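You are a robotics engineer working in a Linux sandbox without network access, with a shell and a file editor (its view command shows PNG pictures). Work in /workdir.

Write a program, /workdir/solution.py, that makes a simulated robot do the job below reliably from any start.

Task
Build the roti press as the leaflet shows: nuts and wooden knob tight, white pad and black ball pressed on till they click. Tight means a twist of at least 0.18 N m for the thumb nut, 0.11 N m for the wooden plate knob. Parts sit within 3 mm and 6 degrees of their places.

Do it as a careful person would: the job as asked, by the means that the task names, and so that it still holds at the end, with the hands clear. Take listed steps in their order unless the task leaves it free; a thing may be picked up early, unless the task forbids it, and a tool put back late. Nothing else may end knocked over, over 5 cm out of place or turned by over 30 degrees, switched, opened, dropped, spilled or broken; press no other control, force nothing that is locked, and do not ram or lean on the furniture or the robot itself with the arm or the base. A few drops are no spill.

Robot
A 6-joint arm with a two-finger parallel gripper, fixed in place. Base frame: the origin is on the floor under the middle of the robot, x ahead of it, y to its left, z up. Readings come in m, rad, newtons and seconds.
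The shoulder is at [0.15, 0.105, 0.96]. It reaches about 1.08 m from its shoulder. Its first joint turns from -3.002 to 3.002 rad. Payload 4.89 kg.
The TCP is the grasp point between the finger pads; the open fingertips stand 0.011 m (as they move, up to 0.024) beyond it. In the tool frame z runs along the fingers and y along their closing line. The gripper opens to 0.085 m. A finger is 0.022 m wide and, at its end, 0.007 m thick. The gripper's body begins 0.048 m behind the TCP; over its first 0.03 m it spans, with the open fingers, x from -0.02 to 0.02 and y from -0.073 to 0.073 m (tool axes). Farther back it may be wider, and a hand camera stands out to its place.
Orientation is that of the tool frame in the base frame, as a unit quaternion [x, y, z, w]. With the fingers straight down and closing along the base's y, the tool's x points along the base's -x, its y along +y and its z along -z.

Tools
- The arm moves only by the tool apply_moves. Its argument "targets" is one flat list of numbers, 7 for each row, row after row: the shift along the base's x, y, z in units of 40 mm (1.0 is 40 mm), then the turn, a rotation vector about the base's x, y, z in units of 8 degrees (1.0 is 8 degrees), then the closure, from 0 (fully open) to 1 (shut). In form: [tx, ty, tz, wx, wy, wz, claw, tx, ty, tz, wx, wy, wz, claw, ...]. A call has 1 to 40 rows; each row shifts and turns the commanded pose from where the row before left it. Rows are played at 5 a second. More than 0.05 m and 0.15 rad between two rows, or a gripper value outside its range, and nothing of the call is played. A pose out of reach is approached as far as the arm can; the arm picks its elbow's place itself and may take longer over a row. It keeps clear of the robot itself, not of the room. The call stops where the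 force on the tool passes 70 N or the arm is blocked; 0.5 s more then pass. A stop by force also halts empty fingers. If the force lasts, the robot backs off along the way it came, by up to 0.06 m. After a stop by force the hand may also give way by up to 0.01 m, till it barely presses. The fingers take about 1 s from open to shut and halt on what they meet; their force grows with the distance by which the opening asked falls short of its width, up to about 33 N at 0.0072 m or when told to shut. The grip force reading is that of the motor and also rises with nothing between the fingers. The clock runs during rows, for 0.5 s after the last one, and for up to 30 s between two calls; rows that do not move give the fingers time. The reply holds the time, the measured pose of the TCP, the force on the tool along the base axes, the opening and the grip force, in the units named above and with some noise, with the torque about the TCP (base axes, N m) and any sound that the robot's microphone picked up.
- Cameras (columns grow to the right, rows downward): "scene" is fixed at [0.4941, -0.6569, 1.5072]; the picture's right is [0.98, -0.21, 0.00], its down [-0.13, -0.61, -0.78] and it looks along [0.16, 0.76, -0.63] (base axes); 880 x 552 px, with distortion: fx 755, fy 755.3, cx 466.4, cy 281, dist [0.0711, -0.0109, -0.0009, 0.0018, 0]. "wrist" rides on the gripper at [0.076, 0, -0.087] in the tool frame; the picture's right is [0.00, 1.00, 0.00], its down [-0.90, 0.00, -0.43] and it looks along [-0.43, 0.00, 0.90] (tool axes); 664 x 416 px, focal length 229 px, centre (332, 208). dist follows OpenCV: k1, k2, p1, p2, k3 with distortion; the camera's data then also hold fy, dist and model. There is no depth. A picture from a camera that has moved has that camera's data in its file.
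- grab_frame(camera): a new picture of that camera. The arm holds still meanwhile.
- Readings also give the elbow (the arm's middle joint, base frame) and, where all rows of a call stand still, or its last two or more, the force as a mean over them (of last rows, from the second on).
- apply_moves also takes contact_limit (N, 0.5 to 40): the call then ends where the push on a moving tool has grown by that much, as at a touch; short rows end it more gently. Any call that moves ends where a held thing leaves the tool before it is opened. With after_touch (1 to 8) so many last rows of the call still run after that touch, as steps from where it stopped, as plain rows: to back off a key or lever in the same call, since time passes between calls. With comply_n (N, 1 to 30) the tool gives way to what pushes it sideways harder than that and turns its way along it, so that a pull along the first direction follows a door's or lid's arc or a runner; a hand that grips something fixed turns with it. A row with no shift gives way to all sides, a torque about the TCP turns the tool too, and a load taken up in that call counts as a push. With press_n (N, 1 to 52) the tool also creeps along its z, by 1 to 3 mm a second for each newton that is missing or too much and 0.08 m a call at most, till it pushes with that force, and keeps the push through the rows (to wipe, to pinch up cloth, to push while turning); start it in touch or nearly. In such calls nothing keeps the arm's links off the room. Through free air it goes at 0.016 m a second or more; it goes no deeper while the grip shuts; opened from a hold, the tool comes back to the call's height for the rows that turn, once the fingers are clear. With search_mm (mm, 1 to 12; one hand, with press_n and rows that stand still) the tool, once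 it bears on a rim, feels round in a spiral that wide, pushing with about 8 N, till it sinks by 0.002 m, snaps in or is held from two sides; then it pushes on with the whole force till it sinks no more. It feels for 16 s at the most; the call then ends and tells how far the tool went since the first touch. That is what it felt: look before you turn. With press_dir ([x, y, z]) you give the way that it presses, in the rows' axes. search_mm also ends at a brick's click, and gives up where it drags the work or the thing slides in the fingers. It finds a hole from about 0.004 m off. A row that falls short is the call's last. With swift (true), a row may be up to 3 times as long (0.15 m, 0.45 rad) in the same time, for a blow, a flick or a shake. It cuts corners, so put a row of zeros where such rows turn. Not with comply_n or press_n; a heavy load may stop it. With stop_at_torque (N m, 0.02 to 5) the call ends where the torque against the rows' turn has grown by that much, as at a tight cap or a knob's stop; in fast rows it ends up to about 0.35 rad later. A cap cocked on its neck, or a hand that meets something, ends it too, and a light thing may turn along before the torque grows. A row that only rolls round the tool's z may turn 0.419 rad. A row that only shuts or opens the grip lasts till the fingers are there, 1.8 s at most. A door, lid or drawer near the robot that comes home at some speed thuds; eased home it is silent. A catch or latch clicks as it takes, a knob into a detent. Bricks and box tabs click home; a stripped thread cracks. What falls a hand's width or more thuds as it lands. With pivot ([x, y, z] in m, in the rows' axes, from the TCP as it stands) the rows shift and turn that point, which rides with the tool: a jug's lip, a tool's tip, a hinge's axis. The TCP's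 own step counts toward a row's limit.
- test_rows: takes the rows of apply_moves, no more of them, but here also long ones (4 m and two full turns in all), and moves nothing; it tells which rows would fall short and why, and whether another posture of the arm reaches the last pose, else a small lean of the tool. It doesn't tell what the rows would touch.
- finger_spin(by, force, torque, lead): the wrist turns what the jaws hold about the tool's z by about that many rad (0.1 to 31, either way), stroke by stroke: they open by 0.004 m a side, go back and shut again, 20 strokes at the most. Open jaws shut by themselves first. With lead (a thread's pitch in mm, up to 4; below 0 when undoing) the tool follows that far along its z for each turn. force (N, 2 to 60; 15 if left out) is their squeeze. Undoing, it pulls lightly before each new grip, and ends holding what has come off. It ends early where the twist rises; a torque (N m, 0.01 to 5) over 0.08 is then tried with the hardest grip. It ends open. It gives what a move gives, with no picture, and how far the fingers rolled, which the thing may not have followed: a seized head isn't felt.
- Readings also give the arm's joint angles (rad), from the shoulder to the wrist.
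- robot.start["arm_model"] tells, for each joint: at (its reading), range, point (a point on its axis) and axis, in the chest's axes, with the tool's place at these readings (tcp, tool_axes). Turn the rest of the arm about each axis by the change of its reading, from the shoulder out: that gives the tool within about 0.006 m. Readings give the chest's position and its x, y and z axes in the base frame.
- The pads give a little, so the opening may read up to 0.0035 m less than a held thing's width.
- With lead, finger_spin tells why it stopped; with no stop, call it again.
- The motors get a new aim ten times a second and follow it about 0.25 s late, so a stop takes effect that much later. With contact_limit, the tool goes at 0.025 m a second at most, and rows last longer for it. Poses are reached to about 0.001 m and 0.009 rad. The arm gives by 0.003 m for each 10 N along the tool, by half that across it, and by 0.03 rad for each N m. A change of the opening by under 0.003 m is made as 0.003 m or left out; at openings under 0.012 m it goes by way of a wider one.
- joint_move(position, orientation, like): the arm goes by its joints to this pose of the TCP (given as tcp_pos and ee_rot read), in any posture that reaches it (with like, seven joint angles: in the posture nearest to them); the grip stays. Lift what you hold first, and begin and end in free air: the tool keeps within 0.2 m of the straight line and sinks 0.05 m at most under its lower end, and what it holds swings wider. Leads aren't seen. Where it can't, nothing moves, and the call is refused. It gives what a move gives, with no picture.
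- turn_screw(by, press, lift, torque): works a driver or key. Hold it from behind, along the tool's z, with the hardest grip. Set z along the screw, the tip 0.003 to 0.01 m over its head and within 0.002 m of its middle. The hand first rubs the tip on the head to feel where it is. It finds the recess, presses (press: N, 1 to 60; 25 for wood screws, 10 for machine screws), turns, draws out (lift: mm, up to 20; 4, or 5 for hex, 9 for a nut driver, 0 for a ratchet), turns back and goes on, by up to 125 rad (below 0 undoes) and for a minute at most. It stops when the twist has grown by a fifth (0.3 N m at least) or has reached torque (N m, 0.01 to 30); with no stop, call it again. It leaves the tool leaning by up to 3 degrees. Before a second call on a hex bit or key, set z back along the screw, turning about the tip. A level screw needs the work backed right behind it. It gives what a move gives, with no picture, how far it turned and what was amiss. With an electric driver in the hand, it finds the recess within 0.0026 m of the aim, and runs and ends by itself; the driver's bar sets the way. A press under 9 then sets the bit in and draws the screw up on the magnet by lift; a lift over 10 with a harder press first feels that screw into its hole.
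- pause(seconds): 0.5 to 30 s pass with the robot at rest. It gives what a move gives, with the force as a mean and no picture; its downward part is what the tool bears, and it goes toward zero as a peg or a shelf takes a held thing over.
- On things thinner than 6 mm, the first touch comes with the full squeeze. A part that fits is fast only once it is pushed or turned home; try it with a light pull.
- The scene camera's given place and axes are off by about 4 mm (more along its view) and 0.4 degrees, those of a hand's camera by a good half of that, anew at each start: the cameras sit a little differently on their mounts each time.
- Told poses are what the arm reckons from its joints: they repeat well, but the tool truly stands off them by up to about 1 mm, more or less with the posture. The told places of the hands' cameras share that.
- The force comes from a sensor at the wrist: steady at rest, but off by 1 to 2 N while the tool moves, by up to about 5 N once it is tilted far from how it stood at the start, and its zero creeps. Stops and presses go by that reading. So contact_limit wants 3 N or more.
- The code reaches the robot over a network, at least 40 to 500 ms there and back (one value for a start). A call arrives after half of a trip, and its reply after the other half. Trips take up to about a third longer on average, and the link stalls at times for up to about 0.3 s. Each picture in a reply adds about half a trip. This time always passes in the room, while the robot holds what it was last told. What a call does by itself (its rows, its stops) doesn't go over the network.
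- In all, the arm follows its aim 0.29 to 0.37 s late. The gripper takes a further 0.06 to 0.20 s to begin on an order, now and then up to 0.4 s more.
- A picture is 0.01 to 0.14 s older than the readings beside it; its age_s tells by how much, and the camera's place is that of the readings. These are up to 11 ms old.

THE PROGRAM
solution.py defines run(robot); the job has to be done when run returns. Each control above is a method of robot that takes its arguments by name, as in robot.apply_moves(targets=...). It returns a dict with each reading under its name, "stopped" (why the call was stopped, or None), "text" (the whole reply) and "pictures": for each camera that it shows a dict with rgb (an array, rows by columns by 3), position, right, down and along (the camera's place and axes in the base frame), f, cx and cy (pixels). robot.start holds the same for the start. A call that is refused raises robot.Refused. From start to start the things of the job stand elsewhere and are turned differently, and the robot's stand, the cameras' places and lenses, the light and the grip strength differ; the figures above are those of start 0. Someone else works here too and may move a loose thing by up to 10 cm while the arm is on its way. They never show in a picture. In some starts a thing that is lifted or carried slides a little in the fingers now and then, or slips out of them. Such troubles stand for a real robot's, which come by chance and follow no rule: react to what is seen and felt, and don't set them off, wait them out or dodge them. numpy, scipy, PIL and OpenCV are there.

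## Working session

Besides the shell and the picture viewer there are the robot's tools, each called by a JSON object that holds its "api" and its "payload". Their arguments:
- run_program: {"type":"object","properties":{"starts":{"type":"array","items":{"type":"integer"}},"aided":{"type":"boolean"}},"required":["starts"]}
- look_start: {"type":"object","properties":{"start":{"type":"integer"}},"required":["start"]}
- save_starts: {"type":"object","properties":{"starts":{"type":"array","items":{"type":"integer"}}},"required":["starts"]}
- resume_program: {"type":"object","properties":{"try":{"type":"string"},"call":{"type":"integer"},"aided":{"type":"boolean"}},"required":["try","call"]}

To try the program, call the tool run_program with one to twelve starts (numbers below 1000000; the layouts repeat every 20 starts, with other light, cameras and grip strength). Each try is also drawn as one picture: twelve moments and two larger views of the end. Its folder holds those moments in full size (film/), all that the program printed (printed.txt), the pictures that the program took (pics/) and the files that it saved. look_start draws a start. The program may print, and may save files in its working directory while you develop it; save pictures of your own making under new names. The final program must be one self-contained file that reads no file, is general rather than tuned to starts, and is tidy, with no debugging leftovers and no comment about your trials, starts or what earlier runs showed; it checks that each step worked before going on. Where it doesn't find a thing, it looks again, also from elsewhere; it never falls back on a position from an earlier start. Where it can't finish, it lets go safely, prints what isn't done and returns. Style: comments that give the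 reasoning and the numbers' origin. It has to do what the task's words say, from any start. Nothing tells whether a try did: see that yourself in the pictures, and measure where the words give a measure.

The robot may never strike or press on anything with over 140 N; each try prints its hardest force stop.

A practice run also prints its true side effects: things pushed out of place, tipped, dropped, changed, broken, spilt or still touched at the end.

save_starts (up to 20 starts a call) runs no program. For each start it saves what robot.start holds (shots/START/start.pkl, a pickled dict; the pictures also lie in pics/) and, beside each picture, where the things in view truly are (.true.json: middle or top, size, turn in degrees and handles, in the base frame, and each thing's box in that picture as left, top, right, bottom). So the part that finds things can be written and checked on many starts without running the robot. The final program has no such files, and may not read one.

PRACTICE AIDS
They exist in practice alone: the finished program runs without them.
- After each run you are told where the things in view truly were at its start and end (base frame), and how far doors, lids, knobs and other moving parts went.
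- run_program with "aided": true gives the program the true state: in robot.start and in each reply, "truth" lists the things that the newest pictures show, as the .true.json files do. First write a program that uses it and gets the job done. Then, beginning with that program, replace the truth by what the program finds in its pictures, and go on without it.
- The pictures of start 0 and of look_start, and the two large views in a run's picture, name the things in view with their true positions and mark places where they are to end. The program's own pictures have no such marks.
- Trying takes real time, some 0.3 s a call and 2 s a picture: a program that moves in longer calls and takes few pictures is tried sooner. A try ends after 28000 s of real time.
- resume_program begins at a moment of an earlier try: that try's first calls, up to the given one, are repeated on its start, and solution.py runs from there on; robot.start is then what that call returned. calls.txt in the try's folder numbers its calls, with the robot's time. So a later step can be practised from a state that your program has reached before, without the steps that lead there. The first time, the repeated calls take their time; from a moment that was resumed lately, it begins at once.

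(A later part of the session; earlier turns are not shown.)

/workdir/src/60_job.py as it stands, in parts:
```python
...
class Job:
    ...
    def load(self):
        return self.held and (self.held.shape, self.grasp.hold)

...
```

```bash
cd /workdir; cat src/60_job.py
```

```text
# ---------------------------------------------------------------- the job

def trace(*words):
    pass


class Trouble(Exception):
    """A step did not go as it should; 'at' is where to look before it is tried again."""

    def __init__(self, what, at=None):
        super().__init__(what)
        self.at = at


class Job:
    def __init__(self, robot):
        self.robot = robot
        self.arm, self.bench = Arm(robot), Bench()
        self.plan = Planner(self.arm, self.bench)
        self.held = self.grasp = None
        self.steps, self.done = leaflet_steps(), 0
        self.fan = []   # tool poses that together see the whole table

    # ---- getting about

    def load(self):
        return self.held and (self.held.shape, self.grasp.hold)

    def check(self, stopped=None):
        """Raises if the held part is gone or a move was cut short."""
        if self.held and self.arm.opening < self.grasp.width - 5 * MM:
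            name, self.held, self.bench.upset = self.held.kind.name, None, True
            raise Trouble(f"the {name} slipped out of the fingers", self.arm.tool[:3, 3])
        if stopped:
            raise Trouble(f"a move was stopped: {stopped}", self.arm.tool[:3, 3])

    def go(self, goal):
        stations = goal is not None and self.plan.route(goal, self.arm.span, self.load())
        if not stations:
            raise Trouble("there is no clear way")
        self.check(self.arm.move(*stations))

    def look_down(self, points, facing, height):
        """A picture from over the first of the points that the camera can get over."""
        tools = (self.plan.viewpoint(point, facing, height, self.arm.span, self.load()) for point in points)
        self.go(next((tool for tool in tools if tool is not None), None))
        return self.arm.look()

    def mask_held(self, view):
        if self.held:
            view.clear &= ~view.outline(self.held.shape, view.tool @ self.grasp.hold, grow=3)
        return view

    # ---- finding things

    def ring(self, azimuth, radius, lean=0.0):
        """At this height the fingertips pass 0.06 m over the leaflet of a 0.74 m table."""
        return pointing(Arm.SHOULDER + radius * heading(azimuth) + 0.11 * UP, azimuth, lean)

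    def views_from(self, tools):
        views = []
        for tool in tools:
            if np.linalg.norm(self.arm.tool - tool) > 0.02:
                self.check(self.arm.move(tool))
            views.append(self.mask_held(self.arm.look()))
        return views

    def survey(self):
        """Finds base, table, leaflet, parts and trays, and on the way the hand camera's true mount."""
        arm, bench = self.arm, self.bench
        arm.move(raised(arm.tool, max(0, 1.07 - arm.tool[2, 3])), rest=0)
        # The fixed camera looks at the work, so its aim tells which way to turn first.
        scene = View(self.robot.start["pictures"]["scene"])
        aim = scene.on_level([scene.centre], 0.74)[0]
        self.fan = [self.ring(arm.outward(aim) + turn * DEG, 0.46) for turn in (-25, 0, 25, 50)]
        views = self.views_from(self.fan)
        T = bench.find_base(views, aim, [0.74], 0.48)
        if T is None:
            more = [self.ring(arm.outward(aim) + turn * DEG, 0.46) for turn in (75, 37, 12, -12, -50)]
            self.fan, views = self.fan + more, views + self.views_from(more)
            T = bench.find_base(views, aim, [0.70, 0.72, 0.74, 0.76, 0.78], 0.6)
        if T is None:
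            raise Trouble("the base was not found")
        bench.calibrate(views, T)
        bench.find_leaflet(views)
        # Turning the hand shows the mount's sideways error, leaning it the error along the fingers.
        centre, outward = bench.base.T[:3, 3] + 0.045 * UP, arm.outward(bench.base.T[:3, 3])
        close = []
        for turn, lean, ahead in ((-100, 0, 0), (0, 25, -0.11), (0, -25, 0.05), (90, 0, 0)):
            eye = centre + 0.23 * UP + ahead * heading(outward)
            tool = pointing(eye, outward + turn * DEG, lean * DEG) @ pose(-CAMERA_ON_TOOL[:3, 3])
            while self.plan.room(tool, 0.085, bench.things()) < 0.025:
                tool = raised(tool, 0.02)
            self.go(arm.within_reach(tool))
            close.append(self.arm.look())
        arm.mount = bench.calibrate(close + views, bench.base.T)
        trace('base', bench.base.T, 'mount', arm.mount[:3, 3] * 1e3)
        bench.find_leaflet(views)
        bench.find_table([bench.mask_leaflet(view) for view in views])
        outer = [self.ring(outward + turn * DEG, 0.73, 15 * DEG) for turn in (36, 18, 0, -15, -30, -45)]
        outer = [tool for tool in outer if bench.inside(tool[:3, 3]) > -0.08]
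        self.go(outer[0])
        self.fan, views = self.fan + outer, views + self.views_from(outer)
        bench.find_table([bench.mask_leaflet(view) for view in views])
        self.take_stock(views, centre, 0.8)
        bench.find_trays(views)
        trace('trays', *[t.T for t in bench.trays], *[t.score for t in bench.trays])

    def missing(self):
        have = [part.kind for part in self.bench.loose + self.bench.fitted + [self.held] if part]
        return {kind: kind.count - have.count(kind) for kind in KINDS if have.count(kind) < kind.count}

    def take_stock(self, views, around, half):
        """Forgets the loose parts that are not where they were, and looks for all that are missing."""
        bench = self.bench
        for part in list(bench.loose):
            seeing = best_views(views, part.middle)
            if len(seeing) > 1 and np.abs(part.middle - around)[:2].max() < half - 0.04:
                part.T, score = bench.judge(seeing, part.kind, part.T)
                if score < 0.55:
                    bench.loose.remove(part)
        bench.find_parts([bench.mask_leaflet(view) for view in views], self.missing(), around, half)
        trace('stock', *[f'{p.kind.name}:{p.score:.2f}' for p in bench.loose if p.score < 0.8], 'missing', [k.name for k in self.missing()])

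    def look_again(self, at):
        """Looks from three sides round a point; if parts are missing then, over the whole table."""
        if not self.held:
            self.arm.aim_fingers(0.085)
        if at is not None:
            at, outward = np.r_[at[:2], self.bench.level], self.arm.outward(at)
            aside = 0.2 if self.held and self.held.kind is PLATE else 0.07
            views = [self.mask_held(self.look_down([at + aside * heading(outward + turn * DEG), at], outward, 0.28))
                     for turn in (-90, 180, 90)]
            self.find_base_again(views)
            self.take_stock(views, at, 0.25)   # a part that is dropped bounces up to 0.2 m
        if at is None or self.missing():
            self.go(self.fan[0])
            views = self.views_from(self.fan)
            self.find_base_again(views)
            self.take_stock(views, self.bench.base.T[:3, 3], 0.8)
            if self.missing() and not self.bench.upset:
                self.bench.upset = True
                self.take_stock(views, self.bench.base.T[:3, 3], 0.8)
            self.bench.find_trays(views)

    def fit_base(self, views, T, spreads, reaches=(4, 3, 2, 1.5, 1.5)):
        hiding = [(part.shape, T @ inverse(self.bench.base.T) @ part.T) for part in self.bench.fitted]
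        return refine(views, BASE_SHAPE, T, spreads, hiding, reaches)

    def find_base_again(self, views):
        """The base is loose too, and may have been pushed."""
        bench = self.bench
        views = best_views(views, bench.base.middle)
        if len(views) > 1:
            T, support = self.fit_base(views, bench.base.T, (3, 3, 0, 0, 0, 2))
            if support < 0.5:
                poses = [turned(bench.base.T, turn * DEG * UP) for turn in range(-45, 46, 3)]
                found = self.fit_base(views, scan(views, BASE_SHAPE, poses, 0.13, 5 * MM, 2)[1], (5, 5, 0, 0, 0, 3))
                T, support = max(found, (T, support), key=lambda f: f[1])
            trace('base again', T, support)
            if support > 0.4:
                bench.move_base(T)

    # ---- taking and setting down

    def pick(self, part, choose):
        """Takes a part with the grasp that choose() gives for it."""
        arm, bench, kind = self.arm, self.bench, part.kind
        grasp = choose()
        arm.aim_fingers(max(grasp.opening, 0.045))
        # The whole part has to be in the picture, or a long one's place along itself stays unknown.
        facing, length = facing_of(grasp.onto(part.T)), part.shape.size.max()
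        overhead = self.look_down([part.middle - 0.1 * length * heading(facing)], facing, max(0.17, 1.2 * length))
        poses = [turned(part.T, turn * DEG * UP) for turn in ((0, -4, 4) if kind.period else (0,))]
        T = scan([overhead], kind.shape, poses, 0.008, 2 * MM)[1]
        T, score = bench.judge([overhead], kind, T, (3, 3, 0, 0, 0, 4))
        trace('overhead', kind.name, T, score, (T - part.T)[:3, 3] * 1e3)
        if score < 0.4:
            bench.loose.remove(part)
            raise Trouble(f"the {kind.name} is no longer where it was", part.middle)
        moved, part.T = apart(T[:3, 3], part.T[:3, 3]) > 2 * MM, T
        grasp = choose() if moved else grasp
        if grasp is None:
            raise Trouble(f"the {kind.name} has been moved", part.middle)
        arm.aim_fingers(grasp.opening)
        self.go(raised(grasp.onto(T), grasp.above))
        # Two views that far apart give the height as well.
        part.T, both = bench.judge([overhead, arm.look()], kind, T, (2, 2, 3, 0, 0, 3), (5, 3, 2, 1.5, 1.5))
        trace('both', part.T, both, 'over floor', (part.T[2, 3] - bench.floor(part.middle)) * 1e3, 'cost', grasp.cost)
        if both < score / 2:
            raise Trouble(f"the {kind.name} has been moved", part.middle)
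        tool, empty = grasp.onto(part.T), arm.lift
        if arm.move(raised(tool, grasp.above - 6 * MM), tool, rest=0, contact_limit=6):
            # A finger has met a rim or the like; 5 mm of the part between the fingers will still do.
            arm.move(raised(arm.tool, 1.5 * MM), rest=1)
            if (arm.tool - tool)[2, 3] > max(grasp.above - Grasp.CLEAR - 5 * MM, 2.5 * MM):
                self.plan.failed.append(tool)
                arm.move(raised(tool, grasp.above), rest=0)
                raise Trouble(f"the fingers met something beside the {kind.name}", part.middle)
        arm.grip(0, rest=2)
        if abs(arm.opening - grasp.width) > 4 * MM:
            self.plan.failed.append(tool)
            arm.grip(grasp.opening)
            arm.move(raised(tool, grasp.above), rest=0)
            raise Trouble(f"the fingers did not shut on the {kind.name}", part.middle)
        view = arm.look()
        along = 2 if length < 0.1 else 0.3
        T = refine([view], kind.shape, turned(part.T, grasp.skew * UP), (along, 2, 0, 0, 0, 3 * (kind.period > 0)))[0]
        grasp.hold = inverse(view.tool) @ T
        bench.loose.remove(part)
        self.held, self.grasp = part, grasp
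        trace('gripped', (T - part.T)[:3, 3] * 1e3, 'hold', grasp.hold[:3, 3] * 1e3)
        self.check(arm.move(raised(arm.tool, min(grasp.above, 0.025)), step=0.015, rest=0))
        trace('load', empty - arm.lift)
        if empty - arm.lift > kind.weight + 2.5:
            # It is caught on something, and that is coming up with it.
            arm.move(view.tool, step=0.005, rest=1)
            part.snags += 1
            self.plan.failed.append(tool)
            bench.loose.append(self.let_go(grasp.opening - grasp.width))
            raise Trouble(f"the {kind.name} is stuck", part.middle)

    def fit_held(self, view, starts, spreads):
        """The best fit of the held part as (motion, support).

        A motion is a shift and a turn about the grip point, in the tool's axes.
        """
        free = np.eye(6)[np.array(spreads) > 0]
        fits = []
        for start in starts:
            def scene(x):
                return [(view, view.pose, self.held.shape, view.tool @ self.moved_hold(start + x @ free), ())]

            x, support = adjust(scene, free @ spreads)
            fits.append((start + x @ free, support))
        return max(fits, key=lambda fit: fit[1])

    def moved_hold(self, motion):
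        centre = apply(self.grasp.hold, self.held.kind.grips[0][0])
        return pose(centre + motion[:3], motion[3:]) @ shifted(self.grasp.hold, -centre)

    def check_hold(self, view):
        """Allows for a slide between the pads; False if the part is not seen in a known way."""
        grasp, kind = self.grasp, self.held.kind
        starts = [np.array([x, 0, z, 0, 0, 0]) * MM for x, z in ((0, 0), (0, 4), (0, 8), (0, 12), (3, 0), (-3, 0))]
        slide, support = self.fit_held(view, starts, (4 * MM, 0, 5 * MM, 0, 0, 0))
        # A fit is good to 0.2 mm across the line of sight, but only to 1 mm along it.
        sight = np.r_[unit(apply(grasp.hold, kind.shape.middle) - CAMERA_ON_TOOL[:3, 3]), 0, 0, 0]
        along = slide @ sight
        slid = np.linalg.norm(slide - along * sight) > 0.6 * MM or abs(along) > 3.3 * MM
        trace('in hand', slide[:3] * 1e3, support, 'slid', slid)
        # The lever's narrow bar tells too little of its place; its round axle finds the slots by itself.
        if slid and support > 0.45 and kind is not LEVER:
            grasp.hold = self.moved_hold(slide - sight * min(0, slide[2]) / sight[2])   # nothing slides upwards
        if kind is BALL:
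            # The ball can also roll between the fingers; its flat top shows that.
            starts = [np.r_[0, 0, 0, turn] for turn in grid(6 * DEG, 6 * DEG).reshape(-1, 3)]
            roll, better = self.fit_held(view, starts, (0, 0, MM, 3 * DEG, 3 * DEG, 0))
            trace('rolled', np.degrees(roll[3:]), better)
            if better > support + 0.1:
                grasp.hold, support = self.moved_hold(roll), better
        return support > 0.42

    def let_go(self, spare=8 * MM):
        """Opens and rises clear of the part, which keeps the pose that it has in the hand."""
        part, self.held = self.held, None
        part.T = self.arm.tool @ self.grasp.hold
        self.arm.grip(self.grasp.width + spare)
        self.arm.move(self.arm.within_reach(raised(self.arm.tool, self.grasp.above + 0.01)), step=0.02)
        return part

    def set_down(self, seat=None, away_from=None):
        """Sets the held part on a free spot."""
        part, grasp = self.held, self.grasp
        part.T = self.arm.tool @ grasp.hold
        T = self.plan.free_spot(part, grasp, seat, away_from)
        T = self.plan.free_spot(part, grasp) if T is None else T
        if T is None:
            raise Trouble("there is no free spot")
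        trace('set down', part.kind.name, T)
        tool = grasp.tool(T)
        # The last 0.06 m go by feel, in case a part has been moved there.
        self.go(self.arm.within_reach(raised(tool, 0.06)))
        self.arm.move(raised(tool, 0.02), raised(tool, -0.01), rest=0, contact_limit=5)
        self.check()
        trace('touch', (self.arm.tool - tool)[:3, 3] * 1e3)
        if (self.arm.tool - tool)[2, 3] > 0.012:
            self.arm.move(raised(self.arm.tool, 0.03), rest=0)
            raise Trouble("something lies on the spot", T[:3, 3])
        self.bench.loose.append(self.let_go(0.012))
        part.T = T

    def shift(self, part, seat=None, away_from=None, depth=0):
        """Moves a part to a better spot, or, if it is hemmed in, first the one that is in the way."""
        if self.plan.any_grasp(part):
            self.pick(part, lambda: self.plan.any_grasp(part))
            return self.set_down(seat, away_from)
        blockers = self.plan.in_the_way(part)
        if not blockers or depth > 2:
            self.plan.failed.clear()
            raise Trouble(f"the {part.kind.name} cannot be grasped", part.middle)
        self.shift(blockers[0], next(s for s in self.steps[::-1] if s.kind is blockers[0].kind), part.middle, depth + 1)

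    def inspect(self, part):
        """Looks at a fallen part from three sides to see how it lies."""
        at, outward = part.middle, self.arm.outward(part.middle)
        self.arm.aim_fingers(0.085)
        views = [self.look_down([at - 0.07 * heading(outward + turn * DEG), at], outward + turn * DEG / 3,
                                max(0.17, 1.2 * part.shape.size.max())) for turn in (-120, 0, 120)]
        part.T, score = self.bench.any_pose(views, part.kind, at)
        trace('inspected', part.kind.name, part.T, score)
        if score < 0.4:
            self.bench.loose.remove(part)
            raise Trouble(f"the fallen {part.kind.name} is not where it seemed to be")
        if tilt_of(part.T) < 7 * DEG:   # the tilt is seen to 6 degrees
            part.T, part.fallen = flat(part.T[:3, 3], yaw_of(part.T)), False

    def fetch(self, seat):
        """Takes a part for the seat; one that has fallen over or is hard to get at is first put right."""
        bench = self.bench
        for _ in range(7):
            for part in [part for part in bench.loose if part.fallen and part.kind is seat.kind]:
                self.inspect(part)
            parts = sorted((part for part in bench.loose if part.kind is seat.kind and part.snags < 2),
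                           key=lambda part: (part.snags, apart(part.middle, Arm.SHOULDER)))
            # One that lies on the press would be in the way of the others.
            parts = [part for part in parts if bench.base.covers(part.middle[None], 0.03)[0]] or parts
            if not parts:
                raise Trouble(f"no {seat.kind.name} that can be taken is in sight")
            for part in parts:
                if not part.fallen and self.plan.direct(part, part.T, seat):
                    return self.pick(part, lambda: self.plan.direct(part, part.T, seat))
            self.shift(next((part for part in parts if self.plan.any_grasp(part)), parts[0]), seat)
        raise Trouble(f"no {seat.kind.name} can be grasped upright")

    # ---- fitting

    def aim(self, seat):
        """Looks straight down on the seat; returns the pose that the held part has to get."""
        bench, grasp, kind = self.bench, self.grasp, seat.kind
        turn = self.plan.seating(seat, grasp)[1]
        carrier, T = self.plan.seat_pose(seat)
        hover = raised(grasp.tool(turned(T, turn * UP)), seat.slide + 0.025)
        height = (hover @ CAMERA_ON_TOOL)[2, 3] - T[2, 3]
        points = [T[:3, 3] - (kind is LEVER) * 0.05 * heading(facing_of(hover))]
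        if kind is PLATE:
            # The plate hides all that is under it, so the base is seen from beside.
            points, height = sorted(apply(T, [(0, -0.19, 0), (0, 0.19, 0)]), key=lambda p: apart(p, Arm.SHOULDER)), 0.24
        view = self.look_down(points, facing_of(hover), max(height, 0.17))
        if not self.check_hold(view) and not self.held.regrasped:
            self.held.regrasped = True
            self.set_down(seat)
            raise Trouble(f"the {kind.name} has shifted in the fingers", bench.loose[-1].middle)
        # First all of what carries the seat, then what is nearest to the seat.
        self.mask_held(view)
        hiding = [(part.shape, part.T) for part in bench.fitted if part is not carrier]
        if seat.on:
            # Plate and lever have 2.5 mm of play each way along their axles.
            found, support = max((refine([view], carrier.shape, carrier.T @ pose((0, y * MM, 0)),
                                         (1.5, 2, 0, 0, 0, 0.7), hiding) for y in (-2, 0, 2)), key=lambda f: f[1])
        else:
            found, support = self.fit_base([view], carrier.T, (2, 2, 0, 0, 0, 0.7), (6, 4, 3, 2, 1.5))
        trace('carrier', inverse(bench.base.T) @ found, support)
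        if support < 0.5:
            raise Trouble("the press is no longer where it was", bench.base.middle)
        if not seat.on:
            bench.move_base(found)
        if kind not in (PLATE, LEVER):
            view.clear &= view.outline(NEAR_SEAT, found @ pose(seat.at))
            local, support = refine([view], carrier.shape, found, (0.7, 0.7, 0, 0, 0, 0), hiding, (2, 1.5, 1.5))
            trace('local', (local - found)[:3, 3] * 1e3, support)
            found = local
        return found @ flat(seat.at, turn)

    def height_over(self, T):
        return (self.arm.tool @ self.grasp.hold)[2, 3] - T[2, 3]

    def lower_onto(self, seat, T):
        """Lowers the held part onto its studs, feeling round for them if it lands on top."""
        arm, tool = self.arm, self.grasp.tool(T)
        # A thread takes hold 6 mm over the seat and a snap 2 mm over it; a miss stops at the stud's top.
        home = (7.3 if seat.torque else 4.5 if seat.clicks else 12 if seat.kind is LEVER else 3) * MM
        self.go(raised(tool, seat.slide + 0.01))
        arm.settle(raised(tool, seat.slide + 0.01))
        arm.move(raised(tool, -3 * MM), rest=0, contact_limit=4 if seat.kind.period == 0 else 6)
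        trace('touch', (arm.tool @ self.grasp.hold - T)[:3, 3] * 1e3)
        # Rubbing on a stud can end the move as well; a search would then drag the press about, so it comes last.
        for push in ({"press_n": 8}, {"press_n": 10, "search_mm": 3}, {"press_n": 10, "search_mm": 5}, None):
            self.check()
            if self.height_over(T) > home:
                self.check_hold(arm.look())   # a part that has slid down seems to stand too high
            if self.height_over(T) < home:
                return
            if push is None or (seat.kind in (PLATE, LEVER) and "search_mm" in push):
                break
            # Pressing, the tool creeps about 2 mm a row.
            rows = 6 if "search_mm" in push else min(40, 5 + int(self.height_over(T) / (2 * MM)))
            arm.play(arm.still(rows), **push)
            trace('search', (arm.tool @ self.grasp.hold - T)[:3, 3] * 1e3)
        arm.move(raised(arm.tool, seat.slide + 0.015 - self.height_over(T)), step=0.01, rest=0)
        # It may sit in the fingers otherwise than it seems, so the next try begins with a new grasp.
        self.set_down(seat)
        raise Trouble(f"the {seat.kind.name} did not go on", self.bench.loose[-1].middle)

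    def screw(self, seat, T):
        """Runs the part down its thread in long strokes of the wrist, then tightens it."""
        arm, (at, _, width, _) = self.arm, seat.kind.grips[0]
        centre = (arm.tool @ self.grasp.hold)[:3, 3]
        if apart(centre, T[:3, 3]) < 1.2 * MM:
            centre[:2] = T[:2, 3]
        # The hand lets go and centres itself on the stud, or it would drag the press round as it turns.
        self.held = None
        arm.grip(width + 8 * MM)
        # The part stands 6 mm up on its thread, so fingertips at the height of its seated head's middle span the head.
        tool = pointing((*centre[:2], T[2, 3] + at[2] + finger_reach(width)), facing_of(arm.tool))
        arm.move(tool, rest=1)
        arm.settle(tool)
        # Each thread is six turns long at 1 mm a turn; the last half turn is left to finger_spin.
        left, end, stopped = 5.5 * 2 * np.pi, Arm.ROLL - 0.05, None
        while left > 0.1 and not stopped:
            stroke = min(left, 2 * end)
            arm.play(arm.roll(-end - arm.reply["joint angles"][-1]) + [arm.row(-UP * MM * stroke / (2 * np.pi))])
            start = arm.reply["joint angles"][-1]
            arm.grip(width - 3 * MM)
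            stopped = arm.play(arm.roll(stroke), stop_at_torque=0.12)
            left -= arm.reply["joint angles"][-1] - start
            arm.grip(width + 8 * MM)
        arm.play(arm.roll(-0.8 - arm.reply["joint angles"][-1]))
        tight = any(arm.spin(7.0, 1.4 * seat.torque, squeeze) for squeeze in (15, 15, 25, 25, 25))
        # On a knurl the reading jumps by 0.1 N m, which can end the turning early; so two goes with the
        # hardest grip follow.  They end at twice the torque asked for, or the fingers slip before that.
        for _ in range(2):
            tight |= arm.spin(0.5, 2 * seat.torque, 60)
        trace('screwed', left, (arm.tool @ self.grasp.hold - T)[:3, 3] * 1e3)
        arm.grip(width + 8 * MM)
        arm.move(raised(tool, 0.03), step=0.02)
        return tight

    def press(self, part, clicks):
        """Pushes on the part's flat top with the shut fingertips till it clicks; a grip would slide at about 30 N."""
        arm = self.arm
        top = part.T[:3, 3] + (part.shape.size[2] + finger_reach(0)) * UP
        tool = pointing(top, facing_of(arm.tool))
        arm.grip(0)
        arm.move(raised(tool, 8 * MM), rest=1)
        arm.move(raised(tool, -6 * MM), rest=0, contact_limit=4)
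        trace('on top', (arm.tool - tool)[:3, 3] * 1e3)
        for force in (14, 24, 34, 46):
            if arm.clicks == clicks:
                arm.play(arm.still(8), press_n=force)
                trace('pressed', force, (arm.tool - tool)[:3, 3] * 1e3)
        # The arm's aim lies 0.3 mm a newton under where it stands, so it gets less far than it is sent.
        arm.move(raised(arm.tool, 0.03), step=0.01, rest=0)
        arm.grip(self.grasp.opening, rest=1)
        return arm.clicks > clicks

    def locate(self, kind, T):
        """Finds a part that has just been put on; True if it is where it belongs."""
        long = kind in (PLATE, LEVER)
        for height in ((0.3,) if long else (None, 0.17)):
            view = self.look_down([T[:3, 3]], facing_of(self.arm.tool), height) if height else self.arm.look()
            found, score = self.bench.judge([view], kind, T, (3, 3, 0, 0, 0, 2), (6, 4, 3, 2, 1.5))
            off = inverse(T) @ found
            trace('placed', off[:3, 3] * 1e3, np.degrees(yaw_of(off)), score)
            if score > 0.4 and np.abs(off[:2, 3]).max() < 3.5 * MM and abs(yaw_of(off)) < 3 * DEG:
                return True
        return False

    def fit(self, seat):
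        if not self.held:
            self.fetch(seat)
        part, clicks = self.held, self.arm.clicks
        T = self.aim(seat)
        try:
            self.lower_onto(seat, T)
        except Trouble:
            # A part that slips out right over its seat may land on it.
            if self.held or part in self.bench.loose or not self.locate(part.kind, T):
                raise
            self.arm.aim_fingers(self.grasp.opening)
            self.go(raised(self.grasp.tool(T), seat.slide + self.grasp.above))
        if seat.torque:
            fast = self.screw(seat, T)
        else:
            if self.held:
                self.let_go()
            fast = seat.clicks and self.press(part, clicks)
        # A tight thread or a click proves that a part is on; all else has to be seen.
        if not fast and not self.locate(part.kind, T):
            raise Trouble(f"the {seat.kind.name} is not on its seat", T[:3, 3])
        part.T = T
        self.bench.fitted.append(part)
        if (seat.torque or seat.clicks) and not fast:
            print(f"not done: the {seat.kind.name} is on, but it did not", "get tight" if seat.torque else "click")

    def build(self):
        self.survey()
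        troubles, trouble = 0, None
        while self.done < len(self.steps):
            trace('=== step', self.done, self.steps[self.done].kind.name)
            try:
                if trouble and (trouble.at is not None or not self.held):
                    self.look_again(trouble.at)
                self.fit(self.steps[self.done])
                self.done, troubles, trouble = self.done + 1, 0, None
            except Trouble as new:
                trace('TROUBLE', new)
                troubles, trouble = troubles + 1, new
                if troubles > 4:
                    raise
                print(f"trying again: {trouble}")

    def leave(self):
        """Puts down what is still held and takes the hand clear of the press."""
        if self.held:
            try:
                self.set_down()
            except Trouble:
                if self.held:
                    self.arm.move(raised(self.arm.tool, -0.3), rest=0, contact_limit=5)
                    self.let_go()
        if self.bench.base:
            self.look_down([self.bench.base.middle], self.arm.outward(self.bench.base.middle), 0.25)


def run(robot):
    job = Job(robot)
    try:
        job.build()
    except Exception as trouble:   # whatever went wrong, the hand still has to be cleared
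        trace(__import__('traceback').format_exc())
        print(f"stopped: {trouble}")
        print("not fitted:", ", ".join(seat.kind.name for seat in job.steps[job.done:]))
    try:
        job.leave()
    except (Trouble, robot.Refused) as trouble:
        print(f"could not clear the hand: {trouble}")
```

```bash
cd /workdir; cat src/55_plan.py
```

```text
# ---------------------------------------------------------------- choosing grasps, spots and ways

class Seat:
    """Where a part belongs (mm), on the base or on the part of kind 'on', and how far it slides to get there."""

    def __init__(self, kind, at, slide, on=None, torque=None, clicks=False):
        self.kind, self.at, self.slide, self.on = kind, np.array(at) * MM, slide * MM, on
        self.torque, self.clicks = torque, clicks


def leaflet_steps():
    """The leaflet's steps 2 to 11.  The torques are what counts as tight."""
    def pair(kind, x, z, slide, **more):
        return [Seat(kind, (x, y, z), slide, **more) for y in (BLOCK_Y, -BLOCK_Y)]

    def bearing(end, block, height, axle):
        top = BOARD_TOP + height
        return (pair(block, end * AXLE_X, BOARD_TOP, height + CAP_H + STICKS_OUT) + [axle]
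                + pair(CAP, end * AXLE_X, top, CAP_H + STICKS_OUT)
                + pair(NUT, end * (AXLE_X + HOLE_X), top + CAP_H, STICKS_OUT, torque=0.18))

    return (bearing(-1, LOW, LOW_H, Seat(PLATE, (0, 0, DISC_TOP - 0.5), 8))
            + [Seat(KNOB, (0, KNOB_Y, PLATE_H), STICKS_OUT, on=PLATE, torque=0.11),
               Seat(PAD, (0, 0, PLATE_H), STICKS_OUT, on=PLATE, clicks=True)]
            + bearing(1, TALL, TALL_H, Seat(LEVER, (0, 0, DISC_TOP + PLATE_H + PAD_H), 8))
            + [Seat(BALL, (BALL_X, 0, LEVER_H), STICKS_OUT, on=LEVER, clicks=True)])


class Grasp:
    """'hold' is the held part's pose in the tool's axes; 'above' takes the fingertips clear of its top.

    The closing fingers turn the part by 'skew'.  'rest' is the way in which it would be set down.
    """

    CLEAR = 0.012

    def __init__(self, hold, skew, width, opening, depth, cost):
        self.hold, self.skew, self.width, self.opening, self.cost = hold, skew, width, opening, cost
        self.above, self.rest = depth + self.CLEAR, np.eye(4)

    def tool(self, T):
        return T @ inverse(self.hold)

    def onto(self, T):
        """The tool pose for taking the part from a pose."""
        return self.tool(turned(T, self.skew * UP))


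class Planner:
    TIGHT, ROOMY = 1.5 * MM, 6 * MM   # gaps beside the fingers: the least (things are known to 1 mm), and ample

    def __init__(self, arm, bench):
        self.arm, self.bench = arm, bench
        self.failed = []   # tool poses at which the fingers met something unforeseen

    def room(self, tool, opening, things, held=None):
        """The least gap round hand, forearm and a held (shape, hold); the table is known well and counts 4 mm lower."""
        bodies = [(hand_shape(round(opening / MM)), tool)] + ([(held[0], tool @ held[1])] if held else [])
        spine = self.arm.spine(tool)
        gaps = [spine[:, 2].min() - Arm.THICK - self.bench.level]
        for shape, T in bodies:
            gaps += [apply(T, shape.points)[:, 2].min() - self.bench.level + 4 * MM, self.bench.gap(shape, T, things)]
        for thing in things:
            if gaps[0] < 0.14 or thing in self.bench.leaflets:   # all else is lower than that
                gaps.append(thing.shape.distance(apply(inverse(thing.T), spine)).min() - Arm.THICK)
        return min(gaps)

    def shaft(self, tool, above, opening, things):
        """The least room on the way straight down to a pose; -1 if the arm does not reach."""
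        if not (self.arm.reaches(tool) and self.arm.reaches(raised(tool, above))):
            return -1.0
        gap = 1.0
        for height in np.linspace(0, above, 3):
            if gap > 0:
                gap = min(gap, self.room(raised(tool, height), opening, things))
        return gap

    def grasp_room(self, grasp, T, things):
        """The least room for taking a part; the fingers may not shut on a rim or a neighbour along with it."""
        tool = grasp.onto(T)
        gap = self.shaft(tool, grasp.above, grasp.opening, things)
        return gap if gap > 0 and self.room(tool, grasp.width, things) > 0 else -1.0

    def others(self, part):
        return [thing for thing in self.bench.things() if thing is not part]

    # ---- grasps

    def grasps(self, kind, T, leans=(0,), skews=(0,), asides=(0,), lifts=(0,)):
        """Grasps of a part at pose T, cheapest first.

        The plain grasp costs least.  It may be varied: the hand leant and skewed (degrees), the fingers
        set aside along their width, and lifted for a shallower hold (mm).
        """
        found = []
        heights = apply(T, kind.shape.points)[:, 2]
        rolled = kind.period == 0 and np.sin(tilt_of(T)) > 0.1   # then it can only be taken across its axis
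        turns = np.arange(0, 2 * np.pi - 0.01, np.pi if kind.period or rolled else 15 * DEG)
        for (rank, (at, axis, width, beyond)), turn, lean, skew, aside, lift in product(
                enumerate(kind.grips), turns, leans, skews if kind.period == np.pi else (0,), asides, lifts):
            across = apply(flat(0, turn + skew * DEG), unit(np.cross(UP, T[:3, 2])) if rolled else T[:3, axis])
            facing, slope = np.arctan2(-across[0], across[1]), across[2] * np.cos(turn)
            tips = apply(T, at) + (lift * MM - beyond) * UP
            tool = turned(pointing(tips, facing, lean * DEG), slope * heading(facing))
            tool = tool @ pose((aside * MM, 0, -finger_reach(width)))
            # The fingers' lowest corner has to stay 2 mm off the floor, and 3.4 mm under the part's top.
            lowest = apply(tool, oblong(-0.01, 0.01, -width / 2, width / 2, finger_reach(width)))[:, 2].min()
            if abs(slope) > 0.4 or not heights.min() + 2 * MM < lowest < heights.max() - 3.4 * MM:
                continue
            tried = any(apart(tool[:3, 3], old[:3, 3]) < 4 * MM and tool[2, 3] < old[2, 3] + 2 * MM
                        and np.linalg.norm(turn_between(tool, old)) < 0.4 for old in self.failed)
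            if not tried:
                cost = (rank + abs(lean) / 10 + abs(skew) / 5 + abs(aside) / 6 + lift / 2
                        + (self.arm.posture(tool)[1] / np.pi) ** 2)
                hold, span = inverse(tool) @ turned(T, skew * DEG * UP), width + 0.022 * abs(skew) * DEG
                found += [Grasp(hold, skew * DEG, width, span + spare * MM, heights.max() - lowest, cost + more)
                          for spare, more in ((12, 0), (6, 2))]
        return sorted(found, key=lambda grasp: grasp.cost)

    def rightings(self, kind, T):
        """Grasps of a fallen part, those first with which it can be set down nearest to upright.

        The hand takes it leaning one way and sets it down leaning the other, which gives a quarter
        turn.  Beyond 55 degrees one way and 45 the other, the hand's box or its camera meets the table.
        """
        found = []
        widest = kind.shape.points[kind.shape.points[:, 1] > kind.shape.size[1] / 2 - 0.1 * MM, 2]
        face = np.outer(np.linspace(widest.min() + 1.5 * MM, widest.max() - 1.5 * MM, 7), UP)
        for grasp in self.grasps(kind, T, range(-55, 46, 5), (0,), (0, 4, -4, 7, -7, 10, -10), (0, 2, 4, 6, 11, 16)):
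            x, _, z = apply(grasp.hold, face).T
            covered = np.minimum(0.01 - np.abs(x), finger_reach(grasp.width) - z).max()   # by the pads
            for turn in (0, 90, -90, 180) if covered > 2.5 * MM else ():
                rest = kind.lying(turn * unit(grasp.hold[1, :3] * (1, 1, 0)))
                tool = grasp.tool(rest)
                # A finger may meet the table 1.5 mm before the part does; the plan keeps it 2.1 mm off.
                rise = max(0, 2.1 * MM - apply(tool, hand_shape(round(grasp.width / MM)).points)[:, 2].min())
                if -57 * DEG < lean_of(tool) < 47 * DEG and rise < 3.6 * MM:
                    grasp.rest = raised(rest, rise)
                    grasp.cost = grasp.cost / 4 + abs(turn) / 3 + (max(0, 7 * MM - covered) + rise) / MM
                    found.append(grasp)
                    break
        return sorted(found, key=lambda grasp: grasp.cost)

    def best(self, options, room_of):
        """The option for which cost and want of room add up least; each mm short of ample counts 1."""
        best, least = None, np.inf
        for option in options:
            if option.cost < least:
                room = room_of(option)
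                if room > self.TIGHT and option.cost + max(0, self.ROOMY - room) / MM < least:
                    best, least = option, option.cost + max(0, self.ROOMY - room) / MM
        return best

    def seat_pose(self, seat):
        carrier = next((part for part in self.bench.fitted if part.kind is seat.on), self.bench.base)
        return carrier, flat(apply(carrier.T, seat.at), yaw_of(carrier.T))

    def seating(self, seat, grasp):
        """How to turn the held part at its seat: (room, turn about the vertical)."""
        T, things = self.seat_pose(seat)[1], self.bench.things()
        found = []
        for turn in np.arange(0, 2 * np.pi - 0.01, seat.kind.period or 30 * DEG):
            tool = grasp.tool(turned(T, turn * UP))
            room = self.shaft(tool, seat.slide + 0.02, grasp.width + 8 * MM, things)
            roll = abs(self.arm.posture(tool)[1])
            found.append((min(room, self.ROOMY) - roll * MM / 2, room, turn))
        return max(found)[1:]

    def direct(self, part, T, seat):
        """An upright grasp of the part at pose T with which it can be seated as well."""
        def room_of(grasp):
            room = self.grasp_room(grasp, T, self.others(part))
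            return min(room, self.seating(seat, grasp)[0]) if room > self.TIGHT and part.kind.period else room

        return self.best(self.grasps(part.kind, T, lifts=(0, 3, 6)), room_of)

    def any_grasp(self, part, things=None):
        things = self.others(part) if things is None else things
        grasps = (self.rightings(part.kind, part.T) if part.fallen else
                  self.grasps(part.kind, part.T, range(-60, 61, 6), (0, 8, -8, 16, -16), (0, 6, -6), (0, 3, 7.3, 9.3)))
        return self.best(grasps, lambda grasp: self.grasp_room(grasp, part.T, things))

    def in_the_way(self, part):
        """The loose parts but for which the part could be grasped."""
        grasp = self.any_grasp(part, [t for t in self.others(part) if t not in self.bench.loose])
        return [other for other in self.bench.loose if grasp and other is not part
                and self.grasp_room(grasp, part.T, [other]) <= self.TIGHT]

    def free_spot(self, part, grasp, seat=None, away_from=None):
        """A pose near by at which the part can be set down, and from which it can go on to its seat."""
        bench, things = self.bench, self.others(part)
        radius = np.linalg.norm(part.shape.size[:2]) / 2
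        spots = (bench.base.T[:3, 3] + grid(0.6, 0.025)).reshape(-1, 3)
        spots = spots[np.abs(apart(spots, Arm.SHOULDER) - 0.59) < 0.25]
        if away_from is not None:
            spots = spots[apart(spots, away_from) > 0.2]
        for thing in things:
            spots = spots[~thing.covers(spots + 6 * MM * UP, part.shape.size[:2].min() / 2 + 0.015)]
        here, now = part.T[:3, 3], facing_of(grasp.tool(part.T)) - facing_of(grasp.tool(grasp.rest))
        onward = [] if tilt_of(grasp.rest) < 1 else self.rightings(part.kind, grasp.rest)
        onward = [other for other in onward if tilt_of(other.rest) < tilt_of(grasp.rest) - 1][:40]

        def leads_on(T):
            if tilt_of(T) < 1:
                return self.direct(part, T, seat)
            return self.best(onward, lambda other: self.grasp_room(other, T, things))

        for spot in spots[np.argsort(apart(spots, here) + 0.3 * apart(spots, bench.base.T[:3, 3]))][:250]:
            if bench.inside(spot) < radius + 0.03:
                continue
            for turn in np.array([0, 45, -45, 90, -90, 135, -135, 180]) * DEG:
                yaw = now + self.arm.outward(spot) - self.arm.outward(here) + turn
                T = flat((*spot[:2], bench.floor(spot)), yaw) @ grasp.rest
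                if (bench.gap(part.shape, T, things) > 0.015
                        and self.shaft(grasp.tool(T), grasp.above, grasp.width + 0.012, things) > self.ROOMY
                        and (seat is None or leads_on(T))):
                    return T
        return None

    # ---- ways

    def viewpoint(self, point, facing, height, opening, held):
        """A tool pose with the camera over a point, or as near over it as the arm gets."""
        ways = [(facing + turn, 0) for turn in (0, 0.3, -0.3)]
        ways += [(self.arm.outward(point), lean) for lean in (0, 0.25, 0.5)]
        for rise, (way, lean) in product((0, 0.04, 0.1, 0.2), ways):
            tool = pointing(point + (height + rise) * UP, way, lean) @ pose(-CAMERA_ON_TOOL[:3, 3])
            tool = self.arm.within_reach(tool)
            x, y, depth = apply(inverse(tool @ CAMERA_ON_TOOL), point)
            # The fingers hide the picture's lower half.
            if (abs(x) < 0.6 * depth and -0.7 * depth < y < -0.03 * depth and self.arm.reaches(tool)
                    and self.room(tool, opening, self.bench.things(), held) > 0.012):
                return tool
        return None

    def route(self, goal, opening, held):
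        """Stations to a goal: straight for a short hop, else up, across and down, round or over the leaflet."""
        arm, here, things = self.arm, self.arm.tool, self.bench.things()

        def lifted(tool, clear):
            tips = apply(tool, (0, 0, finger_reach(opening)))[2]
            lowest = min(tips, apply(tool @ held[1], held[0].points)[:, 2].min()) if held else tips
            return arm.within_reach(raised(tool, max(0, self.bench.level + clear - lowest)))

        def nearer(tool):
            far = apart(tool[:3, 3], Arm.SHOULDER)
            return shifted(tool, -np.clip(far - 0.4, 0, 0.15) * heading(arm.outward(tool[:3, 3])))

        # Loose parts are up to 0.053 m high, the press 0.123 m, the leaflet 0.257 m.  Things may have
        # been moved since they were seen, so a long way keeps above the press wherever it leads.
        short = apart(here[:3, 3], goal[:3, 3]) < 0.1
        options = [[goal], [lifted(here, 0.065), lifted(goal, 0.065), goal]] if short else []
        for clear in (0.135, 0.29):
            up, over = lifted(here, clear), lifted(goal, clear)
            options += [[up, over, goal], [up, nearer(up), nearer(over), over, goal]]
        ends = [min(0.01, self.room(tool, opening, things, held) - 2 * MM) for tool in (here, goal)]
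        best, most = None, -8 * MM
        for stations in options:
            needs = [min(ends)] if len(stations) == 1 else [ends[0]] + [0.01] * (len(stations) - 2) + [ends[1]]
            spare = min(min(self.room(tool, opening, things, held) - need, 3 * MM - arm.stretch(tool))
                        for a, b, need in zip([here] + stations, stations, needs) for tool in arm.path(a, b, 0.02))
            if spare > most:
                best, most = stations, spare
            if spare >= 0:
                break
        return best and [b for a, b in zip([here] + best, best) if not np.allclose(a, b, atol=1e-4) or b is goal]
```

```bash
cd /workdir; cat src/50_arm.py; ls runs/027_start77 runs/027_start77/pics | head -150 | tr '\n' ' '
```

```text
# ---------------------------------------------------------------- the arm

def pointing(at, facing, lean=0.0):
    """A tool pose with the fingers down, the camera looking along 'facing', the tips leant that way."""
    return pose(at, Rotation.from_euler("ZY", (facing, np.pi - lean)).as_rotvec())


def facing_of(tool):
    return np.arctan2(-tool[0, 1], tool[1, 1])


def lean_of(tool):
    return np.arctan2(-tool[2, 0], -tool[2, 2])


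class Arm:
    """Moves, grips and pictures, all in the frame of the hand camera's told places."""

    SHOULDER = np.array([0.06, 0.0, 0.96])     # from the arm's model: on the first joint's axis
    UPPER, FORE = 0.425, 0.392                 # the two long links
    SIDE, WRIST, HAND = 0.1333, 0.0997, 0.242  # offset of the wrist beside the arm, its link, wrist to TCP
    THICK = 0.05                               # radius of forearm and wrist
    ROLL = 173 * DEG                           # the last joint ends at 175 degrees

    def __init__(self, robot):
        self.robot = robot
        self.claw = 0.0
        self.mount = np.eye(4)
        self.offset = np.zeros(3)
        self.clicks = 0
        self.note(robot.start)

    def note(self, reply):
        self.reply = reply
        self.told = pose(reply["tcp_pos"], Rotation.from_quat(reply["ee_rot"]).as_rotvec())
        self.opening, self.lift = reply["gripper_width"], reply["contact_force"][2]
        self.clicks += any(line.startswith("heard") and ("snap" in line or "click" in line)
                           for line in reply.get("text", "").splitlines())
        return reply

    @property
    def tool(self):
        return shifted(self.told, self.offset)

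    @property
    def span(self):
        """The widest that the fingers will stand in the next move."""
        return max(self.opening, 0.085 * (1 - self.claw))

    # ---- where it can go

    def outward(self, point):
        return np.arctan2(point[1] - self.SHOULDER[1], point[0] - self.SHOULDER[0])

    def posture(self, tool):
        """For a tool pose: the first joint, the last joint, and the wrist's bends from the hand back."""
        centre = tool[:3, 3] - self.HAND * tool[:3, 2]
        swing = self.outward(centre) - np.arcsin(min(1, self.SIDE / apart(centre, self.SHOULDER)))
        left = heading(swing + np.pi / 2)
        link = unit(np.cross(left, tool[:3, 2]))
        roll = np.arctan2(np.cross(link, tool[:3, 0]) @ tool[:3, 2], link @ tool[:3, 0])
        return swing, roll, [centre, centre + self.WRIST * link, centre + self.WRIST * link - self.SIDE * left]

    def stretch(self, tool):
        """By how much a pose is too far away; the last 4 mm are left out, as the elbow locks there."""
        return np.linalg.norm(self.posture(tool)[2][-1] - self.SHOULDER) - (self.UPPER + self.FORE - 4 * MM)

    def reaches(self, tool):
        return abs(self.posture(tool)[1]) < self.ROLL and -0.66 < self.stretch(tool) < 0

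    def within_reach(self, tool):
        """The pose, drawn towards the robot as far as need be."""
        for _ in range(5):
            if self.stretch(tool) > 0:
                tool = shifted(tool, -(self.stretch(tool) + MM) * heading(self.outward(tool[:3, 3])))
        return tool

    def spine(self, tool):
        """Points along the middle of wrist and forearm."""
        centre, bend, wrist = self.posture(tool)[2]
        span = np.linalg.norm(wrist - self.SHOULDER)
        along = unit(wrist - self.SHOULDER)
        foot = (self.UPPER ** 2 - self.FORE ** 2 + span ** 2) / (2 * span)
        rise = np.sqrt(max(self.UPPER ** 2 - foot ** 2, 0))
        elbow = self.SHOULDER + foot * along + rise * unit(UP - along[2] * along)
        chain = [centre + 0.08 * tool[:3, 2], centre, bend, wrist, elbow]
        return np.vstack([np.linspace(a, b, count) for a, b, count in zip(chain, chain[1:], (3, 4, 5, 12))])

    def path(self, here, there, step):
        """Poses, one for each row, that turn the way round that the last joint allows."""
        (swing0, roll0, _), (swing1, roll1, _) = self.posture(here), self.posture(there)
        spin = (roll1 - swing1) - (roll0 - swing0)
        rest = turn_between(here @ flat(0, spin), there)
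        shift = (there - here)[:3, 3]
        count = int(max(np.linalg.norm(shift) / step, (abs(spin) + np.linalg.norm(rest)) / 0.145)) + 1
        return [shifted(turned(here @ flat(0, share * spin), share * rest), share * shift)
                for share in np.arange(1, count + 1) / count]

    # ---- what it does

    def row(self, shift=(0, 0, 0), turn=(0, 0, 0)):
        return np.r_[np.array(shift) / 0.04, np.array(turn) / (8 * DEG), self.claw]

    def still(self, count):
        return [self.row()] * count

    def play(self, rows, **options):
        """Plays rows, 40 to a call; returns why they were stopped, or None."""
        for first in range(0, len(rows), 40):
            targets = [float(v) for row in rows[first:first + 40] for v in row]
            if self.note(self.robot.apply_moves(targets=targets, **options))["stopped"]:
                return self.reply["stopped"]
        return None

    def move(self, *stations, step=0.04, rest=3, **options):
        """The arm follows 0.35 s late: a still row keeps each corner, three let it come to rest."""
        rows, here = [], self.tool
        for there in stations:
            rows += self.still(1 if rows else 0)
            for T in self.path(here, there, step):
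                rows.append(self.row((T - here)[:3, 3], turn_between(here, T)))
                here = T
        return self.play(rows + self.still(rest), **options)

    def settle(self, target, tries=3):
        """The joints stick within about 0.7 mm of their aim, so the aim is nudged by what is missing."""
        tips = (0, 0, 0.03)
        for _ in range(tries):
            if np.linalg.norm((apply(target, tips) - apply(self.tool, tips)) * (1, 1, 0.5)) > 0.55 * MM:
                self.move(target, rest=1)

    def aim_fingers(self, opening):
        self.claw = float(np.clip(1 - opening / 0.085, 0, 1))

    def grip(self, opening, rest=0):
        self.aim_fingers(opening)
        self.play(self.still(1 + rest))

    def roll(self, angle):
        """Rows that turn the hand about its own axis; such rows may be 0.419 rad long."""
        count = int(abs(angle) / 0.41) + 1
        return [self.row(turn=self.told[:3, 2] * angle / count)] * count

    def spin(self, angle, torque, squeeze=15):
        """Turns a thread of 1 mm pitch; True if the twist rose to the torque."""
        reply = self.note(self.robot.finger_spin(by=angle, torque=torque, force=squeeze, lead=1.0))
        return "rose to the torque" in reply["text"]

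    def look(self):
        view = View(self.robot.grab_frame(camera="wrist")["pictures"]["wrist"], self.mount, self.opening)
        self.offset = (view.tool - self.told)[:3, 3]
        return view
runs/027_start77: calls.txt film film.png pics printed.txt solution.py  runs/027_start77/pics: 000_scene.json 000_scene.png 000_wrist.json 000_wrist.png 003_wrist.json 003_wrist.png 006_wrist.json 006_wrist.png 008_wrist.json 008_wrist.png 011_wrist.json 011_wrist.png 014_wrist.json 014_wrist.png 016_wrist.json 016_wrist.png 019_wrist.json 019_wrist.png 021_wrist.json 021_wrist.png 024_wrist.json 024_wrist.png 026_wrist.json 026_wrist.png 029_wrist.json 029_wrist.png 031_wrist.json 031_wrist.png 034_wrist.json 034_wrist.png 036_wrist.json 036_wrist.png 039_wrist.json 039_wrist.png 041_wrist.json 041_wrist.png 045_wrist.json 045_wrist.png 049_wrist.json 049_wrist.png 056_wrist.json 056_wrist.png 059_wrist.json 059_wrist.png 061_wrist.json 061_wrist.png 065_wrist.json 065_wrist.png 068_wrist.json 068_wrist.png 078_wrist.json 078_wrist.png 081_wrist.json 081_wrist.png 083_wrist.json 083_wrist.png 086_wrist.json 086_wrist.png 090_wrist.json 090_wrist.png 101_wrist.json 101_wrist.png 104_wrist.json 104_wrist.png 106_wrist.json 106_wrist.png 109_wrist.json 109_wrist.png 113_wrist.json 113_wrist.png 119_wrist.json 119_wrist.png 122_wrist.json 122_wrist.png 124_wrist.json 124_wrist.png 127_wrist.json 127_wrist.png 131_wrist.json 131_wrist.png 139_wrist.json 139_wrist.png 142_wrist.json 142_wrist.png 144_wrist.json 144_wrist.png 147_wrist.json 147_wrist.png 151_wrist.json 151_wrist.png 154_wrist.json 154_wrist.png 196_wrist.json 196_wrist.png 198_wrist.json 198_wrist.png 201_wrist.json 201_wrist.png 204_wrist.json 204_wrist.png 248_wrist.json 248_wrist.png 250_wrist.json 250_wrist.png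 254_wrist.json 254_wrist.png 257_wrist.json 257_wrist.png 299_wrist.json 299_wrist.png 301_wrist.json 301_wrist.png 304_wrist.json 304_wrist.png 307_wrist.json 307_wrist.png 321_wrist.json 321_wrist.png 323_wrist.json 323_wrist.png 326_wrist.json 326_wrist.png 329_wrist.json 329_wrist.png 334_wrist.json 334_wrist.png 336_wrist.json 336_wrist.png 339_wrist.json 339_wrist.png 342_wrist.json 342_wrist.png 348_wrist.json 348_wrist.png 350_wrist.json 350_wrist.png 352_wrist.json 352_wrist.png 355_wrist.json 355_wrist.png 357_wrist.json 
```

```bash
cd /workdir; python3 - <<'E'
import glob,json,re
calls=[l.split() for l in open('runs/027_start77/calls.txt') if l[0].isdigit()]
g=[c for c in calls if c[3]=='grab_frame']
p=sorted(glob.glob('runs/027_start77/pics/*_wrist.png'))[1:]
print(len(g),len(p))
for c,f in zip(g,p):
    if int(c[0])>270:
        j=json.load(open(f[:-3]+'json'))
        print(c[0],c[1],f.split('/')[-1],[round(v,3) for v in j['position']], [round(v,2) for v in j['along']])
print(j)
E
head -3 runs/027_start77/calls.txt; cat dev/devsol.py; cat dev/pics.py
```

```text
86 86
279 706.1 321_wrist.png [0.767, 0.213, 0.939] [0.36, -0.24, -0.9]
281 708.2 323_wrist.png [0.709, 0.252, 0.916] [0.36, -0.23, -0.9]
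284 712.6 326_wrist.png [0.71, 0.253, 0.884] [0.36, -0.24, -0.9]
287 716.0 329_wrist.png [0.687, 0.311, 1.009] [0.33, -0.27, -0.91]
292 725.8 334_wrist.png [0.629, 0.36, 0.955] [0.33, -0.27, -0.9]
294 736.8 336_wrist.png [0.857, 0.268, 0.974] [0.25, 0.34, -0.9]
296 740.7 339_wrist.png [0.882, 0.209, 0.849] [0.52, 0.71, -0.48]
299 745.2 342_wrist.png [0.883, 0.209, 0.811] [0.51, 0.71, -0.48]
305 756.7 348_wrist.png [0.854, 0.198, 1.02] [0.41, 0.14, -0.9]
307 758.9 350_wrist.png [0.778, 0.245, 1.02] [0.41, 0.14, -0.9]
309 761.3 352_wrist.png [0.809, 0.329, 1.02] [0.41, 0.14, -0.9]
312 767.0 355_wrist.png [0.701, 0.23, 1.02] [0.39, 0.18, -0.9]
314 769.2 357_wrist.png [0.607, 0.263, 1.02] [0.39, 0.18, -0.9]
316 771.4 359_wrist.png [0.64, 0.355, 1.02] [0.39, 0.19, -0.9]
318 792.5 362_wrist.png [0.664, 0.359, 0.953] [0.41, -0.1, -0.9]
320 795.2 364_wrist.png [0.595, 0.259, 0.952] [0.39, 0.18, -0.9]
322 797.9 366_wrist.png [0.716, 0.249, 0.952] [0.18, 0.39, -0.9]
324 822.7 368_wrist.png [0.689, 0.226, 1.02] [0.39, 0.18, -0.9]
326 825.0 370_wrist.png [0.595, 0.259, 1.02] [0.39, 0.18, -0.9]
328 827.3 372_wrist.png [0.628, 0.352, 1.02] [0.39, 0.19, -0.9]
330 830.3 374_wrist.png [0.664, 0.359, 0.954] [0.41, -0.1, -0.91]
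332 832.9 376_wrist.png [0.595, 0.259, 0.951] [0.39, 0.18, -0.9]
334 835.6 379_wrist.png [0.716, 0.249, 0.953] [0.17, 0.39, -0.9]
336 854.4 381_wrist.png [0.689, 0.226, 1.02] [0.39, 0.19, -0.9]
338 856.6 383_wrist.png [0.595, 0.259, 1.02] [0.39, 0.18, -0.9]
340 858.8 385_wrist.png [0.628, 0.353, 1.021] [0.39, 0.18, -0.9]
342 861.9 387_wrist.png [0.664, 0.358, 0.952] [0.42, -0.11, -0.9]
344 864.5 389_wrist.png [0.596, 0.258, 0.953] [0.38, 0.19, -0.9]
346 867.1 391_wrist.png [0.716, 0.25, 0.953] [0.18, 0.39, -0.9]
348 890.2 394_wrist.png [0.57, 0.342, 1.041] [0.35, 0.24, -0.9]
{'position': [0.57, 0.3423, 1.0408], 'right': [-0.5561, 0.8311, 0.0055], 'down': [0.7515, 0.5, 0.4305], 'along': [0.3549, 0.2435, -0.9026], 'f': 229.4, 'cx': 332.0, 'cy': 208.0, 'age_s': 0.022}
1 1.0 s apply_moves
2 3.4 s apply_moves
3 3.5 s grab_frame
exec(open('/workdir/dev/lib.py').read())
import traceback
_run = run
def run(robot):
    global trace
    r = Spy(robot)
    def trace(*words):
        out = []
        for w in words:
            if isinstance(w, np.ndarray) and w.shape == (4, 4): out.append(fmt(w))
            elif isinstance(w, (float, np.floating)): out.append('%.2f' % w)
            else: out.append(w)
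        r.log(*out)
    t0 = time.time(); c0 = time.process_time()
    try:
        _run(r)
    except Exception:
        r.log(traceback.format_exc()); print(traceback.format_exc()[-600:])
    print('real %.0f cpu %.0f sim %.0f calls %d' % (time.time() - t0, time.process_time() - c0, r.last['t'], r.n))
exec(open('/workdir/dev/lib.py').read())
# usage: cols scale run:n,n,n ...
ims=[]
for a in sys.argv[3:]:
    run,ns=a.split(':'); V=views_of('runs/'+run)
    for n in ns.split(','):
        n=sorted(V)[int(n[1:])] if n[0]=='i' else int(n)
        ims.append((255*(V[n].rgb/255)**0.75).astype(np.uint8))
mont(ims,int(sys.argv[1]),'/workdir/v/m.png',float(sys.argv[2]))
```

```bash
cd /workdir; python3 - <<'E'
from PIL import Image
import numpy as np
ns=[336,339,342,348,350,352]
ims=[Image.open(f'runs/027_start77/pics/{n}_wrist.png').convert('RGB') for n in ns]
W,H=ims[0].size
m=Image.new('RGB',(2*W,3*H))
for i,im in enumerate(ims): m.paste(im,((i%2)*W,(i//2)*H))
m.save('v/m.png')
E
```

```text
(no output)
```

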